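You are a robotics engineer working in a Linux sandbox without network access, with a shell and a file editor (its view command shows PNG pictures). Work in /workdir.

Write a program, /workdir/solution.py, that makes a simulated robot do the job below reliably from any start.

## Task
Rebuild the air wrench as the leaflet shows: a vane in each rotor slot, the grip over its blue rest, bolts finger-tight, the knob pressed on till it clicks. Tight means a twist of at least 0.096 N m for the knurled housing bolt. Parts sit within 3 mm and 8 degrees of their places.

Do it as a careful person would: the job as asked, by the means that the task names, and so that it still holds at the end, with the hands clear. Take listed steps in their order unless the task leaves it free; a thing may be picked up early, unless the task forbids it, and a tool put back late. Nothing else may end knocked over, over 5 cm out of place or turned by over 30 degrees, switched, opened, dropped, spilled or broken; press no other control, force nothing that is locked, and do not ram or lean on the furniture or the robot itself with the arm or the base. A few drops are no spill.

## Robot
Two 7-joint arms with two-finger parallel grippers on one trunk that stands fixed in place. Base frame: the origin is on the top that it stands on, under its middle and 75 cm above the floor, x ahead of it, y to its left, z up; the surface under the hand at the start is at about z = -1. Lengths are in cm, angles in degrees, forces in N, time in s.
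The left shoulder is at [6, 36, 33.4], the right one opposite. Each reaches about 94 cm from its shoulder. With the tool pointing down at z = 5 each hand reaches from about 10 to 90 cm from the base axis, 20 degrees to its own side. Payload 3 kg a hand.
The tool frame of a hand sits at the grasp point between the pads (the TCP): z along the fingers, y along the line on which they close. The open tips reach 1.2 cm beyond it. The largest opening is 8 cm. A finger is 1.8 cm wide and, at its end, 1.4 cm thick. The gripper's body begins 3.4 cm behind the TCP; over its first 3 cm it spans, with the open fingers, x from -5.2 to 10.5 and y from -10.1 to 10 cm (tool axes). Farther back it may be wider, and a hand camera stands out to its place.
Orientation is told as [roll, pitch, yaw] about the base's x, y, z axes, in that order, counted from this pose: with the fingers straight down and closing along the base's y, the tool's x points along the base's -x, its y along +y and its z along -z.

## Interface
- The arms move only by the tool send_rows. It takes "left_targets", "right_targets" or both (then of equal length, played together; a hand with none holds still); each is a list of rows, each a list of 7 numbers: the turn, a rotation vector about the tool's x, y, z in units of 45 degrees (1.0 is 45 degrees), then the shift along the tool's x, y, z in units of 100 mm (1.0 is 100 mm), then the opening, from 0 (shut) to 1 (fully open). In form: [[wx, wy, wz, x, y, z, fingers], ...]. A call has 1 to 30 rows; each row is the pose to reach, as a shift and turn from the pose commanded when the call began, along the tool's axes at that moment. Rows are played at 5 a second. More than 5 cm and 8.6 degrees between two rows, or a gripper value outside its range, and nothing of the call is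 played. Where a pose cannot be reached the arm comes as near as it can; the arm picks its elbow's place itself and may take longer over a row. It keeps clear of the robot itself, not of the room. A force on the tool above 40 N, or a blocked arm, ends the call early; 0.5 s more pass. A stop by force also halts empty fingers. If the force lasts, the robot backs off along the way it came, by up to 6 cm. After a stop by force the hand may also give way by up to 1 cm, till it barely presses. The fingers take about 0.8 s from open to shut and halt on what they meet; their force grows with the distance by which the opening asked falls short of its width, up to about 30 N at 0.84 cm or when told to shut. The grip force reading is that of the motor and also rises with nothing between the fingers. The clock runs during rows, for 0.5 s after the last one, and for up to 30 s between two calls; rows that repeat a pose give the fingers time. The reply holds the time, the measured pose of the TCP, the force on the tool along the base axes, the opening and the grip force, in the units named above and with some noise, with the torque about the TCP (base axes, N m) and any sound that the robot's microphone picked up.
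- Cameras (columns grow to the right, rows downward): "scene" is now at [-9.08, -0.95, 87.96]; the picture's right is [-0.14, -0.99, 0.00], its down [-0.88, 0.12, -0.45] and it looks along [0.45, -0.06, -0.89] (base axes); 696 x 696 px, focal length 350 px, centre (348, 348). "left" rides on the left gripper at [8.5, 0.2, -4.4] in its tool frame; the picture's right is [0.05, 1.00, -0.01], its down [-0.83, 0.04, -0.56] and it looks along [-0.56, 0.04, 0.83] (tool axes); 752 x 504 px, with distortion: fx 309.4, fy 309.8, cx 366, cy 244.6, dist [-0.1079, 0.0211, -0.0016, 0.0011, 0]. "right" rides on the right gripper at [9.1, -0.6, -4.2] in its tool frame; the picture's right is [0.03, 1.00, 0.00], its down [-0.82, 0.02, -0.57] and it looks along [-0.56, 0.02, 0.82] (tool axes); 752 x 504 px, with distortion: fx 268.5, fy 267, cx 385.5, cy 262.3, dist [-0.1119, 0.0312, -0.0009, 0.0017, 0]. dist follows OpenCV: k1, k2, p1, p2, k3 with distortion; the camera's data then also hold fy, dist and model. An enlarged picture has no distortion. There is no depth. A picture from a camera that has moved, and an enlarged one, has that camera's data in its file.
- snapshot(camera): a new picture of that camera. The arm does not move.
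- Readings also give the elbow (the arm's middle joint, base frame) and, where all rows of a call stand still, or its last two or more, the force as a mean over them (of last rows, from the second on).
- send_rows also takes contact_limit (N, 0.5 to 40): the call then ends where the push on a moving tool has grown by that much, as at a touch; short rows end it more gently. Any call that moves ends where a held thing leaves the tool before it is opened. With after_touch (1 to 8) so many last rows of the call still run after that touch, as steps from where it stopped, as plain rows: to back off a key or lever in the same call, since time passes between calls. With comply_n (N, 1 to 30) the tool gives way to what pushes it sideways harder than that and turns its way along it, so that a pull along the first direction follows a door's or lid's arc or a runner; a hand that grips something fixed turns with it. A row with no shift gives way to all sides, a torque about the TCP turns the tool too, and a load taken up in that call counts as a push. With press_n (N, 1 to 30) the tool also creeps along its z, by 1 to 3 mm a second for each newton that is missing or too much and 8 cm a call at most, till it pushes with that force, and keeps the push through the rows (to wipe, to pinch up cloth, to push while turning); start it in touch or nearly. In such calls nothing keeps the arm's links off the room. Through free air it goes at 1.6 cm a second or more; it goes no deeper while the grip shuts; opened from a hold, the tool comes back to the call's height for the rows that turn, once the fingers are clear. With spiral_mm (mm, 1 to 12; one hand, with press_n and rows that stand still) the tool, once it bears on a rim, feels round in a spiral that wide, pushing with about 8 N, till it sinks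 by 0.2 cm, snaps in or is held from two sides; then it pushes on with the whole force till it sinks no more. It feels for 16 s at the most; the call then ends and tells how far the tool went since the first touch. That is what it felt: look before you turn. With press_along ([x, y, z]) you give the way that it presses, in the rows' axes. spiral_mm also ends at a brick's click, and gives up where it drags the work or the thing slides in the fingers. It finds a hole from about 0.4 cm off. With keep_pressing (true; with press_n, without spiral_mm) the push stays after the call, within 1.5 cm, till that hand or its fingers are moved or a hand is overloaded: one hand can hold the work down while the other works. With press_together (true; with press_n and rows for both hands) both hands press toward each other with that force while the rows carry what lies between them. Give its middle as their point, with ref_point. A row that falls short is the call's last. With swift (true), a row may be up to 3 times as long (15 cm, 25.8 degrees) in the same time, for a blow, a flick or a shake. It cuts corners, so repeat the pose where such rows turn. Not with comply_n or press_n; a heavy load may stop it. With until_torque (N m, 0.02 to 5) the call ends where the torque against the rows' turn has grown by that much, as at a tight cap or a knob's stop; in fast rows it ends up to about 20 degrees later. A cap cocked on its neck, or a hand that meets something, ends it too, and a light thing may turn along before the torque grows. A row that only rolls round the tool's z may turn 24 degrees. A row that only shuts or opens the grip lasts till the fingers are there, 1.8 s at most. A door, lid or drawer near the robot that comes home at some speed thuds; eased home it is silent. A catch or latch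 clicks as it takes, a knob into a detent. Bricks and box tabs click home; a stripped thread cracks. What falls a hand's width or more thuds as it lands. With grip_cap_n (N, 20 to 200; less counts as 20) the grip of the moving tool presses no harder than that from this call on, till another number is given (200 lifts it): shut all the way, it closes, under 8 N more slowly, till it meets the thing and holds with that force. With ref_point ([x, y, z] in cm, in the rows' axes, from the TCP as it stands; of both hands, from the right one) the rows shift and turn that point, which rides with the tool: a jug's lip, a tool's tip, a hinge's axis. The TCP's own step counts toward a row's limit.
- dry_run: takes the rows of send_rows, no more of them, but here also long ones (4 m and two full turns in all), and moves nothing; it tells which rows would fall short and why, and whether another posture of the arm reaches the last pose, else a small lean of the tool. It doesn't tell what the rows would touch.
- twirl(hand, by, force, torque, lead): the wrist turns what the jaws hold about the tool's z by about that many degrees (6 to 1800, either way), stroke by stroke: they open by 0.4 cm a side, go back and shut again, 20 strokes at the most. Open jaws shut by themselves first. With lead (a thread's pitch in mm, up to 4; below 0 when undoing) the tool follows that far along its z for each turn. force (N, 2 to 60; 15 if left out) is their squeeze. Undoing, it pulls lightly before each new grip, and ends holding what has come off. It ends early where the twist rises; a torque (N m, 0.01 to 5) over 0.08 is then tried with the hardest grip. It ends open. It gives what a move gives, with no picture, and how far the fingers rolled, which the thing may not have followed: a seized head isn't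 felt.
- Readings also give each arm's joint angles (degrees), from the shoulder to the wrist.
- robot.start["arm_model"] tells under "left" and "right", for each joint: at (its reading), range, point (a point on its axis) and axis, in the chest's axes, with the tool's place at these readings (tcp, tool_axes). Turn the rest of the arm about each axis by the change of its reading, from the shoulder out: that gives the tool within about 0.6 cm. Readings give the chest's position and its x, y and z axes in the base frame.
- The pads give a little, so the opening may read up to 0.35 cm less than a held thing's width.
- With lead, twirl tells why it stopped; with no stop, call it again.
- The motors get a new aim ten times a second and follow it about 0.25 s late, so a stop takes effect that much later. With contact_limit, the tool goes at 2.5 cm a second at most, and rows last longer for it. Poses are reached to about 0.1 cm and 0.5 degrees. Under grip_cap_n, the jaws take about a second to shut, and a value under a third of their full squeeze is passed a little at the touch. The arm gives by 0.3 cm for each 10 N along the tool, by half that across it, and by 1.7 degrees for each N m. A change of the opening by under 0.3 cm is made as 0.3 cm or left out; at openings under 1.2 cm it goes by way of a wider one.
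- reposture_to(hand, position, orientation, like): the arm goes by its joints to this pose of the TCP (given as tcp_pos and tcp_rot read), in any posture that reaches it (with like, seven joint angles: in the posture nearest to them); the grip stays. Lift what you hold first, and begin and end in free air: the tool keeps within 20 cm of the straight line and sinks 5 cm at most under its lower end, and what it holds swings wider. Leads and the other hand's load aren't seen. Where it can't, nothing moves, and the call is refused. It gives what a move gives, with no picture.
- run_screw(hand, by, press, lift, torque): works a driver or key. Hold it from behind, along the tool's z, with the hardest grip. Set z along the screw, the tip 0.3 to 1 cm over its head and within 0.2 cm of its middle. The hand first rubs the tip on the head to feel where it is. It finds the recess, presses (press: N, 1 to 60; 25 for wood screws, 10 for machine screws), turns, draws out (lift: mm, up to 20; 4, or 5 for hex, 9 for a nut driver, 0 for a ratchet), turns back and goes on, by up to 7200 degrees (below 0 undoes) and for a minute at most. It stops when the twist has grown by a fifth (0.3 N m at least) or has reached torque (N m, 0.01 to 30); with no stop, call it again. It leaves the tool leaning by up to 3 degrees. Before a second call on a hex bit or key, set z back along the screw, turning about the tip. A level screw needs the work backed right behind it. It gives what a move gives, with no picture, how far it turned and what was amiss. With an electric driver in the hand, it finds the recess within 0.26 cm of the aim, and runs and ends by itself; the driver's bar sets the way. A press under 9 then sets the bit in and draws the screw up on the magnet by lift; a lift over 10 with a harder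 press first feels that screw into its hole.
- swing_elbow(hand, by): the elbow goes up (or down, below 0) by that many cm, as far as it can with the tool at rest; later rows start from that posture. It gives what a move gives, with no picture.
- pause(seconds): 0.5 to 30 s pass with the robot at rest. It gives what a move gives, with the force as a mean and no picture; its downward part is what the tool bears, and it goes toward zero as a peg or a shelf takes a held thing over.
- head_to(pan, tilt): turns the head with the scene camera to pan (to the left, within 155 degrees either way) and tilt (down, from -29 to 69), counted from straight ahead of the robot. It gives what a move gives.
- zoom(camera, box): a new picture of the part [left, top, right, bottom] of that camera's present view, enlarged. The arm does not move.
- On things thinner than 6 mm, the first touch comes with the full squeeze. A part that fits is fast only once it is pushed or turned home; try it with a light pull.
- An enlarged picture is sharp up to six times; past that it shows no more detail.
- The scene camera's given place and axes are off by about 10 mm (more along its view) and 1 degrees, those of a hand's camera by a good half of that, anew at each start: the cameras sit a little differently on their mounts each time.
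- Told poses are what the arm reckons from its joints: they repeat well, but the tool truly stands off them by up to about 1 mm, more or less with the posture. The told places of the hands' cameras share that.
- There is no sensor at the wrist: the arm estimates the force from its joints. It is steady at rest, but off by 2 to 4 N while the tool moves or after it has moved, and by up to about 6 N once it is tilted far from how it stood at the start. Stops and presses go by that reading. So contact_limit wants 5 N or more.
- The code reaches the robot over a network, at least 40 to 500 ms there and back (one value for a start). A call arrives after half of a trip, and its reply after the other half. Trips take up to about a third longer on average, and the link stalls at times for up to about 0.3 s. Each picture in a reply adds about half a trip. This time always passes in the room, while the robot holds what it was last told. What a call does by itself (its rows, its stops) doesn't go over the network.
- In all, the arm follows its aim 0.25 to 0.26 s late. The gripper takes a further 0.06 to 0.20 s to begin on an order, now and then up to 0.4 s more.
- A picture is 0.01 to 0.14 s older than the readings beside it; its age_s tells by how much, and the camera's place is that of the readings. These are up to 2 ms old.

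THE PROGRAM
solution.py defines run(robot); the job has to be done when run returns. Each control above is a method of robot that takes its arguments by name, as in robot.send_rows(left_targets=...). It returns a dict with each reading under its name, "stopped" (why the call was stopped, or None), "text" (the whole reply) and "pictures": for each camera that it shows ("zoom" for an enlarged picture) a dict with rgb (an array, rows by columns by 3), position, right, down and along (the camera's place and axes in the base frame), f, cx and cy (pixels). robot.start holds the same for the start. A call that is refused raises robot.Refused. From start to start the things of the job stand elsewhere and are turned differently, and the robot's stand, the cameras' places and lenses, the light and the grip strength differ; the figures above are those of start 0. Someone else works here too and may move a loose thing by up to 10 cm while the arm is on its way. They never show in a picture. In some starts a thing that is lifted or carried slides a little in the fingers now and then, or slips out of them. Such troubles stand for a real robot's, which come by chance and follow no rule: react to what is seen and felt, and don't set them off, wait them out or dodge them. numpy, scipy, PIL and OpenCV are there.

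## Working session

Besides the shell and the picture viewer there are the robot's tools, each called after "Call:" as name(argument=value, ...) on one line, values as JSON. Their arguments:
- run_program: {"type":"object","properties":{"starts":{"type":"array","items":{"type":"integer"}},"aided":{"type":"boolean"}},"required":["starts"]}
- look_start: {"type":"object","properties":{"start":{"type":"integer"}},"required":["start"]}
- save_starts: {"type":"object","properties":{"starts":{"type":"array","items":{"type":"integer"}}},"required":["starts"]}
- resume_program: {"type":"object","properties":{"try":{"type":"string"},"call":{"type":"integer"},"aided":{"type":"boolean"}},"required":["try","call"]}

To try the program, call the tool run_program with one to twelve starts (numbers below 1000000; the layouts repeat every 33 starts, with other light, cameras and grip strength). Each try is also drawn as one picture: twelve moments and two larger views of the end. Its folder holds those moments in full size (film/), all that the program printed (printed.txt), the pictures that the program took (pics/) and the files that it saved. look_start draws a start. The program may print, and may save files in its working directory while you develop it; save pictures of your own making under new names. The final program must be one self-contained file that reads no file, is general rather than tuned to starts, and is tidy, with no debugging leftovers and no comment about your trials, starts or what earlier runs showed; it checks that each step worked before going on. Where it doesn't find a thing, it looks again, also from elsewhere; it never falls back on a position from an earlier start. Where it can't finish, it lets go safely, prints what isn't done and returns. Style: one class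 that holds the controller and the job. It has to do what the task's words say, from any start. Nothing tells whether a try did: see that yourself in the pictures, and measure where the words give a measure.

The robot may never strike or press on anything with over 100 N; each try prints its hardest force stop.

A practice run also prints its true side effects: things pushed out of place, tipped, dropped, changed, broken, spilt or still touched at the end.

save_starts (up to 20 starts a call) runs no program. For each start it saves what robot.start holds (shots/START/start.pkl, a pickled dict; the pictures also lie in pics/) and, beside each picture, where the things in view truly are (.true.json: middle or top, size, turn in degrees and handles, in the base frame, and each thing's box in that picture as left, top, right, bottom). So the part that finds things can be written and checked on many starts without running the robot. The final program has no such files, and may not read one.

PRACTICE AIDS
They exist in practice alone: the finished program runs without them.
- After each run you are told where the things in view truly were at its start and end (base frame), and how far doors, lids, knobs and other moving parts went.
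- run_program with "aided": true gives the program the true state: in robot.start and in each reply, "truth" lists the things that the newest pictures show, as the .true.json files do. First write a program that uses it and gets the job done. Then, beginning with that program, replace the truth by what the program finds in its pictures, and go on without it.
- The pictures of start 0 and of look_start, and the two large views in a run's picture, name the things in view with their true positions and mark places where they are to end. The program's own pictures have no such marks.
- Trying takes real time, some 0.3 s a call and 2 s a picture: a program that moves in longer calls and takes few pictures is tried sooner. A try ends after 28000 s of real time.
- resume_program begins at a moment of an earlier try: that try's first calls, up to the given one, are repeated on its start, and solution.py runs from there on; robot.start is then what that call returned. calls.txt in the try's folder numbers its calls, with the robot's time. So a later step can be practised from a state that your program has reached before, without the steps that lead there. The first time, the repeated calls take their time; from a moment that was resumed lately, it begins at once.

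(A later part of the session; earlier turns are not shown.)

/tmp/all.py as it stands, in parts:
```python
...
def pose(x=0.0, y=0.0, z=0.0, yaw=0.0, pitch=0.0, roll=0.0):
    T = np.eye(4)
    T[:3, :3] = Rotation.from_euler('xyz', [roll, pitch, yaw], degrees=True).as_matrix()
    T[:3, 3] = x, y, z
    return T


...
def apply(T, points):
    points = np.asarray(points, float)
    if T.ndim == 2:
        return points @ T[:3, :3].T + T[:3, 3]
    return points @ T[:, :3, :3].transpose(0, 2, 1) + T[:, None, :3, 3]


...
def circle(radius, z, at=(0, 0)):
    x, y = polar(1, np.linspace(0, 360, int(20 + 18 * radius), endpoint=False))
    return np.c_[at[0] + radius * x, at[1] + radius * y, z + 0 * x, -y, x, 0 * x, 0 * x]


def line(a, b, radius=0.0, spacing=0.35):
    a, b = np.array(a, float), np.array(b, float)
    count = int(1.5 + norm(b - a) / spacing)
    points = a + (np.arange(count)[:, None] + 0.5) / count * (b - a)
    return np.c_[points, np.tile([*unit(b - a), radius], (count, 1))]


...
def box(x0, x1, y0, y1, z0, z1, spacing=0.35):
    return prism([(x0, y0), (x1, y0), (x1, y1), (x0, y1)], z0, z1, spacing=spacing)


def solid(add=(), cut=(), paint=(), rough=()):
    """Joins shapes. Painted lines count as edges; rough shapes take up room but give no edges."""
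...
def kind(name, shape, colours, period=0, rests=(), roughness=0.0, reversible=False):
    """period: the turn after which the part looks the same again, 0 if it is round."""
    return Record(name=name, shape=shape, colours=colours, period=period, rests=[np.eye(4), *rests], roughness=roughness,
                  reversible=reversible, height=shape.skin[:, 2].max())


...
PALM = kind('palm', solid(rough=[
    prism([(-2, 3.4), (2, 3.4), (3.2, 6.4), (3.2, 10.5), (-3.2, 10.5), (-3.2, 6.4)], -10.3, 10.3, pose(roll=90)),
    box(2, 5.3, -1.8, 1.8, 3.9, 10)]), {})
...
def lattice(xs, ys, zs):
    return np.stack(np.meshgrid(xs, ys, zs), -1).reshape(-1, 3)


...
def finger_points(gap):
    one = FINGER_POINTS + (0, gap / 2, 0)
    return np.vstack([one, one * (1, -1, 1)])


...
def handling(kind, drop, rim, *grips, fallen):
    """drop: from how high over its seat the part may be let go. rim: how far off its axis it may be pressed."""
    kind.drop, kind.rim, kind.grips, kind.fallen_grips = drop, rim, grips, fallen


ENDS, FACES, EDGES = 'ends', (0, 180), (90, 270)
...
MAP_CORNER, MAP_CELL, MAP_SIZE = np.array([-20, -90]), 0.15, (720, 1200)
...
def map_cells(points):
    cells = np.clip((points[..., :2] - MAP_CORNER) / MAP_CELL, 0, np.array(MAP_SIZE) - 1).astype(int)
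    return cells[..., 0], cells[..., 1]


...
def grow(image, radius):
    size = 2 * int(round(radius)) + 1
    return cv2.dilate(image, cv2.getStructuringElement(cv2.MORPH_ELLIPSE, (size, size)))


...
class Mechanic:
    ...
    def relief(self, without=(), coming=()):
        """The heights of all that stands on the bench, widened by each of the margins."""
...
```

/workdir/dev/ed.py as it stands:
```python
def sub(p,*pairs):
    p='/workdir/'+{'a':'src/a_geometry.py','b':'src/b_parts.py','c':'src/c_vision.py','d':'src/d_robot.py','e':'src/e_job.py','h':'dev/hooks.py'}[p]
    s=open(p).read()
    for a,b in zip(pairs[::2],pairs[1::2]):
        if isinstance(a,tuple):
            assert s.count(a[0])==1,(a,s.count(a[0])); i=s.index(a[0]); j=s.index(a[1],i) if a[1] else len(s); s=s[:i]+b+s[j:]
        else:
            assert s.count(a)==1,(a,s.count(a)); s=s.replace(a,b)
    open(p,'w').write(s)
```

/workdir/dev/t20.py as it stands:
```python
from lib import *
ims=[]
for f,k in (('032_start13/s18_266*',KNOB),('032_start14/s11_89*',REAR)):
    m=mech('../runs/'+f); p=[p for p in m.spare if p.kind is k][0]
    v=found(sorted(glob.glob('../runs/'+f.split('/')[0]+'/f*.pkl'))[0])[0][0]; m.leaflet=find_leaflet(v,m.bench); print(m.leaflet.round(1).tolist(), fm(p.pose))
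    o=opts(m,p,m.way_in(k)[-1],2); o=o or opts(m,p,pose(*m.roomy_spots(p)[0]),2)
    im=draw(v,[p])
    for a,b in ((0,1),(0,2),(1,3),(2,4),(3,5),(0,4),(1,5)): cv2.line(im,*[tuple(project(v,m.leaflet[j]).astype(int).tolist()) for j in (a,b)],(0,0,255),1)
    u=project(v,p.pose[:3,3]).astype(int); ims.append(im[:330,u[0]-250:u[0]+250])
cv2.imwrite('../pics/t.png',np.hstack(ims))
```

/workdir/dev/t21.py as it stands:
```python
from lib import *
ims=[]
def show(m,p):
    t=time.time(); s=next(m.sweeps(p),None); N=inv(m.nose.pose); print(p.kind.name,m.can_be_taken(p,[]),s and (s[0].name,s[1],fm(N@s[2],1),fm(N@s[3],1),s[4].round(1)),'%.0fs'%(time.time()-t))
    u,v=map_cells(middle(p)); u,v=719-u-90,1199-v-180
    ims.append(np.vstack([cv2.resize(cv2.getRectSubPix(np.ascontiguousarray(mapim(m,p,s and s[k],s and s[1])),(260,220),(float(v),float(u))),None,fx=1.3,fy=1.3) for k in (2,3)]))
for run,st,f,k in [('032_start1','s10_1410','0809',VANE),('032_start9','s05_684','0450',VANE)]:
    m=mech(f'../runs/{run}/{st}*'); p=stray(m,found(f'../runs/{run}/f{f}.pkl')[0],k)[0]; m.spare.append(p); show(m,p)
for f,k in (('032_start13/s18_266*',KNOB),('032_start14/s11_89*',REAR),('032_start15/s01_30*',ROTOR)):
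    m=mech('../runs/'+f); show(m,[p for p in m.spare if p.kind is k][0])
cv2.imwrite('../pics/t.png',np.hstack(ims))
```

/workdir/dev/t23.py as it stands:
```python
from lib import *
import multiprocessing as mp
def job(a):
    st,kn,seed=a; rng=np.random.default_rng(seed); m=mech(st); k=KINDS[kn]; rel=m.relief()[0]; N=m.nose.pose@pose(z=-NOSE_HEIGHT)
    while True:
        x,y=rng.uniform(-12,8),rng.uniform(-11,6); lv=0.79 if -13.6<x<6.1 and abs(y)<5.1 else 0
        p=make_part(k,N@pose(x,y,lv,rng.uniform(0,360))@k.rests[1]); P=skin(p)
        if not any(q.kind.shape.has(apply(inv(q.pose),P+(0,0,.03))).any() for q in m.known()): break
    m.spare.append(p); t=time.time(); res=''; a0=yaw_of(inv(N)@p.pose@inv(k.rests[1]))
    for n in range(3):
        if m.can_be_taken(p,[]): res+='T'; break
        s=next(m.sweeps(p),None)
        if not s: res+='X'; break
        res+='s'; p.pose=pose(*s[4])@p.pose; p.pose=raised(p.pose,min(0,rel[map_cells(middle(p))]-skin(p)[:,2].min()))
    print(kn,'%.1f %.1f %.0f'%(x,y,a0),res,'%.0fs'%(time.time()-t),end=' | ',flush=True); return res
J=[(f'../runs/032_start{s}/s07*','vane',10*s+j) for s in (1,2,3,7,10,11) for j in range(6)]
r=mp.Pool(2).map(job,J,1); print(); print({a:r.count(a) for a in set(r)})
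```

View /workdir/pics/t.png

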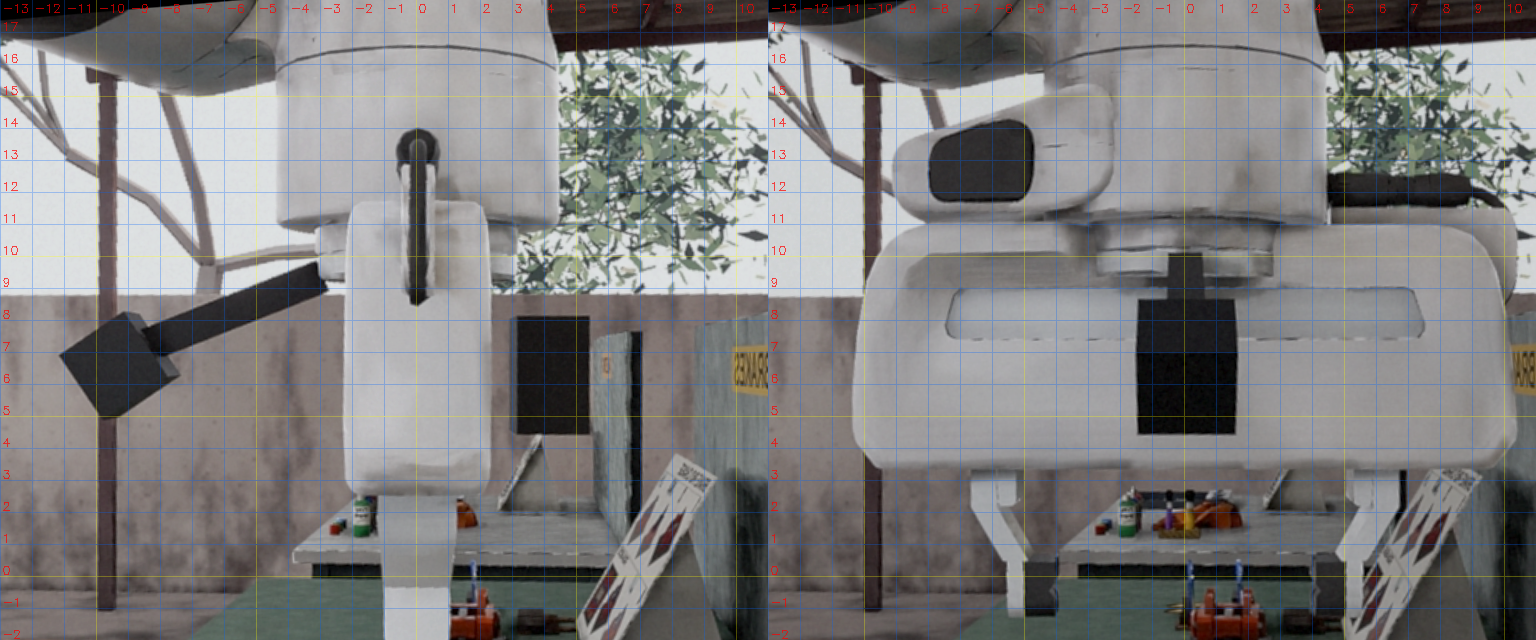

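```bash
cd /workdir/dev; python3 - <<'EOF'
from ed import sub
sub('b',("PALM = kind('palm'","\n\ndef thinned"),"PALM = kind('palm', solid(rough=[box(-1.9, 1.9, -10.2, 10.2, 3.4, 10.7)]), {})\n",
("PALM_POINTS = ","SLIDES ="),
"""PALM_POINTS = np.vstack([
    lattice(np.linspace(-1.85, 1.85, 7), np.linspace(-10.2, 10.2, 35), 3.5),
    [(side * (1.85 + (z - 3.5) * (0.23 - 0.011 * abs(y))), y, z) for side in (-1, 1) for y in np.linspace(-10.2, 10.2, 27) for z in range(4, 11)],
    lattice(np.linspace(3, 5.25, 4), np.linspace(-1.7, 1.7, 7), (4.4, 5.6, 6.8, 8.1)),
    apply(pose(-9.35, 0, 6.55, pitch=-34), lattice(*[np.linspace(-1.4, 1.4, 5)] * 3)), line((-8.3, 0, 6.8), (-3, 0, 8.8))[:, :3],
    lattice(np.linspace(-3.8, 3.8, 7), range(-9, -3), 11),
    *(circle(min(z / 2.4, 5.8), z)[::4, :3] for z in range(11, 34, 3))])
""")
EOF
export OMP_NUM_THREADS=1 OPENBLAS_NUM_THREADS=1; python3 t20.py | grep -v '^\[\['; python3 t21.py;  timeout 480 python3 t23.py
```

```text
knob 3729 options 2.0s
   left cost 2.7 w2.35 pick (56.9,10.5,0.6|y-80.0 l25.0) put (37.8,-14.9,14.9|y-147.5 l25.0) lift 0.00
   left cost 2.8 w2.35 pick (56.9,10.5,0.6|y-80.0 l25.0) put (37.4,-14.9,14.9|y-27.5 l25.0) lift 0.00
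rear plate 51 options 2.6s
   right cost 1.8 w3.7 pick (64.4,-26.8,1.6|y-22.4 l0.2) put (37.2,-7.2,12.6|y-177.2 l0.0) lift 0.00
   right cost 1.8 w3.7 pick (64.1,-26.6,1.6|y-22.4 l0.2) put (37.5,-7.2,12.6|y-177.2 l0.0) lift 0.00
vane False None 52s
vane True ('left', 8, '(-3.9,-7.8,-4.5|y75.0 l10.0)', '(-1.1,-7.8,-4.5|y75.0 l10.0)', array([ 0.3, -2.5,  0. ])) 1s
knob True ('left', 8, '(-22.9,18.0,-4.3|y0.0 l20.0)', '(-25.7,11.2,-4.3|y0.0 l20.0)', array([-6.6,  2.3,  0. ])) 7s
rear plate True ('right', 8, '(16.3,19.2,-4.3|y-165.0 l20.0)', '(17.4,21.8,-4.3|y-165.0 l20.0)', array([ 2.2, -1.1,  0. ])) 13s
rotor True ('left', 8, '(14.1,-2.9,-4.5|y-90.0 l10.0)', '(21.4,-2.9,-4.5|y-90.0 l10.0)', array([ 0.5, -7. ,  0. ])) 1s
vane 7.1 -7.5 -62 T 0s | vane -7.0 5.1 68 sss 3s | vane 7.7 -6.1 -67 T 0s | vane 5.2 -0.1 -163 sss 13s | vane -0.2 -6.8 -72 ssT 2s | vane -6.4 -3.2 44 sss 23s | vane 1.5 -7.6 -118 T 0s | vane 3.8 0.4 -176 X 47s | vane -8.0 -7.3 -102 T 0s | vane -4.7 -7.6 32 sss 7s | vane -5.4 -4.1 -153 sss 6s | vane -7.3 -3.7 33 ssT 11s | vane 6.1 -9.8 -118 T 0s | vane -5.5 0.7 -10 sT 15s | vane -7.5 2.0 -30 ssT 31s | vane 3.2 -8.0 -47 ssT 2s | vane -5.2 -3.2 -23 T 0s | vane 7.3 1.6 165 sT 1s | vane -6.9 -2.0 -86 X 32s | vane 5.6 -9.9 11 sT 1s | vane 7.7 -7.3 12 T 0s | vane 5.9 -2.1 -116 T 0s | vane -6.9 -1.0 129 X 41s | vane 4.7 -0.9 104 T 0s | vane -7.5 2.7 -115 sT 2s | vane -6.1 0.6 167 sT 3s | vane -5.7 -7.2 66 sss 3s | vane 4.8 0.8 78 T 0s | vane 5.7 -1.8 -140 T 0s | vane -2.0 -6.9 -45 sss 4s | vane -10.4 -3.9 143 ssT 9s | vane -9.7 3.4 -72 sT 7s | vane -10.6 -8.4 52 sT 1s | vane -0.8 -8.2 114 sT 1s | vane -3.4 -8.4 65 sss 3s | vane 1.7 4.9 -89 X 60s | 
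{'sss': 8, 'X': 4, 'ssT': 5, 'T': 11, 'sT': 8}
```

```bash
cd /workdir/dev; python3 - <<'EOF'
from ed import sub
sub('b',("def grip(","def handling("),
'''def grip(at, width, bite, yaws=None, cost=0.0, skew=0):
    """A pinch about a point of the part, or a height on its axis. That point lies `bite` above the fingertips."""
    return Record(at=at if np.ndim(at) else (0, 0, at), width=width, bite=bite, yaws=yaws, cost=cost, skew=skew,
                  opening=np.clip(width + 0.9 + abs(skew) / 21, 1.4, 8))


def askew(heights, width, bite, yaws=None):
    """Pinches of a thin lying part, also aslant: it swings into line as the fingers close."""
    return [grip(at, width, bite, yaws, number / 4 + abs(skew) / 20, skew)
            for number, at in enumerate(heights) for skew in (0, -16, 16, -33, 33, -50, 50)]


''',
"fallen=[grip(5.9, 0.4, 0.2), grip(4.6, 0.4, 0.2, cost=0.5), grip(3.3, 0.4, 0.2), grip(3.3, 6.6, 0.2, ENDS, 2)])",
"fallen=[*askew((5.6, 4.5, 3.3), 0.4, 0.2), grip(3.3, 6.6, 0.2, ENDS, 3)])",
"""fallen=[grip(3.9, 1, 0.125, EDGES), grip(3, 1, 0.125, EDGES), grip(2.15, 1, 0.125, EDGES), grip(2.15, 4.3, 0.125, ENDS, 1),
                 grip(3.8, 0.25""","""fallen=[grip(3.9, 1, 0.125, EDGES), *askew((3.2, 2.15), 1, 0.125, (*EDGES, 84, 96, 264, 276)),
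                 grip(2.15, 4.3, 0.125, ENDS, 1), grip(3.8, 0.25""",
"*(grip(z, 0.48, 0.25, cost=2) for z in (6.5, 4, 1))]","*askew((6.5, 4, 1.5), 0.48, 0.25)]",
"up @ T[:3, 2]))) for T in turned]","up @ T[:3, 2]))) @ pose(yaw=g.skew) for T in turned]",
"finger_points(g.width + 0.3), PALM","finger_points(g.opening if g.skew else g.width + 0.3), PALM")
sub('e',"""        crowd = cv2.GaussianBlur(np.clip(relief[0] - np.float32(self.bench), 0, 9), (0, 0), 3.5 / MAP_CELL)
""","""        way_out = ways_out(grow(relief[0], 6 / MAP_CELL) < self.bench + 1.2, grow(relief[0], 0.5 / MAP_CELL) < floor + 0.3)
""",
"(crowd[map_cells(centre + shift)] + norm(shift) / 25 + norm(target - centre) / 5, shift,","(way_out[map_cells(centre + shift)] + norm(shift) / 3 + norm(target - centre), shift,",
"cost > crowd[map_cells(centre)] + 0.3 or","cost > way_out[map_cells(centre)] + 4 or")
sub('b',"def narrowly(",'''def ways_out(goal, free):
    """For each cell of the map, the length of the way over free cells to a cell of the goal."""
    reached, lengths = goal.astype(np.uint8), np.zeros(MAP_SIZE, np.float32)
    for _ in range(90):
        lengths += 2 * MAP_CELL * (reached == 0)
        reached |= grow(reached, 2) & free
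    return lengths


def narrowly(''')
EOF
export OMP_NUM_THREADS=1 OPENBLAS_NUM_THREADS=1; python3 t21.py;  timeout 480 python3 t23.py
```

```text
vane False None 56s
vane True ('left', 8, '(-3.9,-7.8,-4.5|y75.0 l10.0)', '(-1.1,-7.8,-4.5|y75.0 l10.0)', array([ 0.3, -2.5,  0. ])) 2s
knob True ('left', 8, '(-22.9,18.0,-4.3|y0.0 l20.0)', '(-25.7,11.2,-4.3|y0.0 l20.0)', array([-6.6,  2.3,  0. ])) 13s
rear plate True ('right', 8, '(16.3,19.2,-4.3|y-165.0 l20.0)', '(17.4,21.8,-4.3|y-165.0 l20.0)', array([ 2.2, -1.1,  0. ])) 11s
rotor True ('left', 8, '(14.1,-2.9,-4.5|y-90.0 l10.0)', '(21.4,-2.9,-4.5|y-90.0 l10.0)', array([ 0.5, -7. ,  0. ])) 2s
vane 7.1 -7.5 -62 T 0s | vane -7.0 5.1 68 T 0s | vane 7.7 -6.1 -67 T 0s | vane 5.2 -0.1 -163 T 1s | vane -0.2 -6.8 -72 T 0s | vane -6.4 -3.2 44 T 0s | vane 1.5 -7.6 -118 T 0s | vane -4.7 -7.6 32 T 0s | vane -8.0 -7.3 -102 T 1s | vane -5.4 -4.1 -153 T 0s | vane -7.5 2.0 -30 sT 8s | vane -7.3 -3.7 33 T 0s | vane 6.1 -9.8 -118 T 0s | vane -5.5 0.7 -10 sT 4s | vane 3.8 0.4 -176 X 43s | vane 3.2 -8.0 -47 T 0s | vane -5.2 -3.2 -23 T 0s | vane 7.3 1.6 165 T 0s | vane -6.9 -1.0 129 X 35s | vane 5.6 -9.9 11 T 0s | vane 7.7 -7.3 12 T 0s | vane 5.9 -2.1 -116 T 0s | vane 1.7 4.9 -89 T 1s | vane 4.7 -0.9 104 T 0s | vane -7.5 2.7 -115 sT 2s | vane -6.1 0.6 167 sT 2s | vane -5.7 -7.2 66 T 0s | vane 4.8 0.8 78 T 0s | vane 5.7 -1.8 -140 T 0s | vane -2.0 -6.9 -45 T 0s | vane -10.4 -3.9 143 T 1s | vane -9.7 3.4 -72 sT 8s | vane -10.6 -8.4 52 T 0s | vane -0.8 -8.2 114 T 0s | vane -3.4 -8.4 65 T 1s | vane -6.9 -2.0 -86 X 31s | 
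{'sT': 5, 'T': 28, 'X': 3}
```

```bash
cd /workdir; ls; ls dev; wc -l src/*
```

```text
dev
mont.py
pics
runs
shots
solution.py
src
src_032
start0
tab.py
TH.pkl
an
base0.py
build.py
e1.py
e2.py
e3.py
e4.py
e5.py
e6.py
e7.py
ed.py
geo.py
hooks.py
lean.pkl
lg
lib.py
m1.py
m2.py
m3.py
m4.py
m5.py
m6.py
nose0.pkl
scene_true.pkl
st.py
t1.py
t10.py
t11.py
t12.py
t13.py
t14.py
t15.py
t16.py
t17.py
t18.py
t19.py
t2.py
t20.py
t21.py
t22.py
t23.py
t24.py
t3.py
t4.py
t5.py
t6.py
t7.py
t8.py
t9.py
tile.py
x1.py
x2.py
x3.py
x4.py
x5.py
x6.py
x7.py
   174 src/a_geometry.py
   287 src/b_parts.py
   469 src/c_vision.py
   429 src/d_robot.py
   624 src/e_job.py
  1983 total
```

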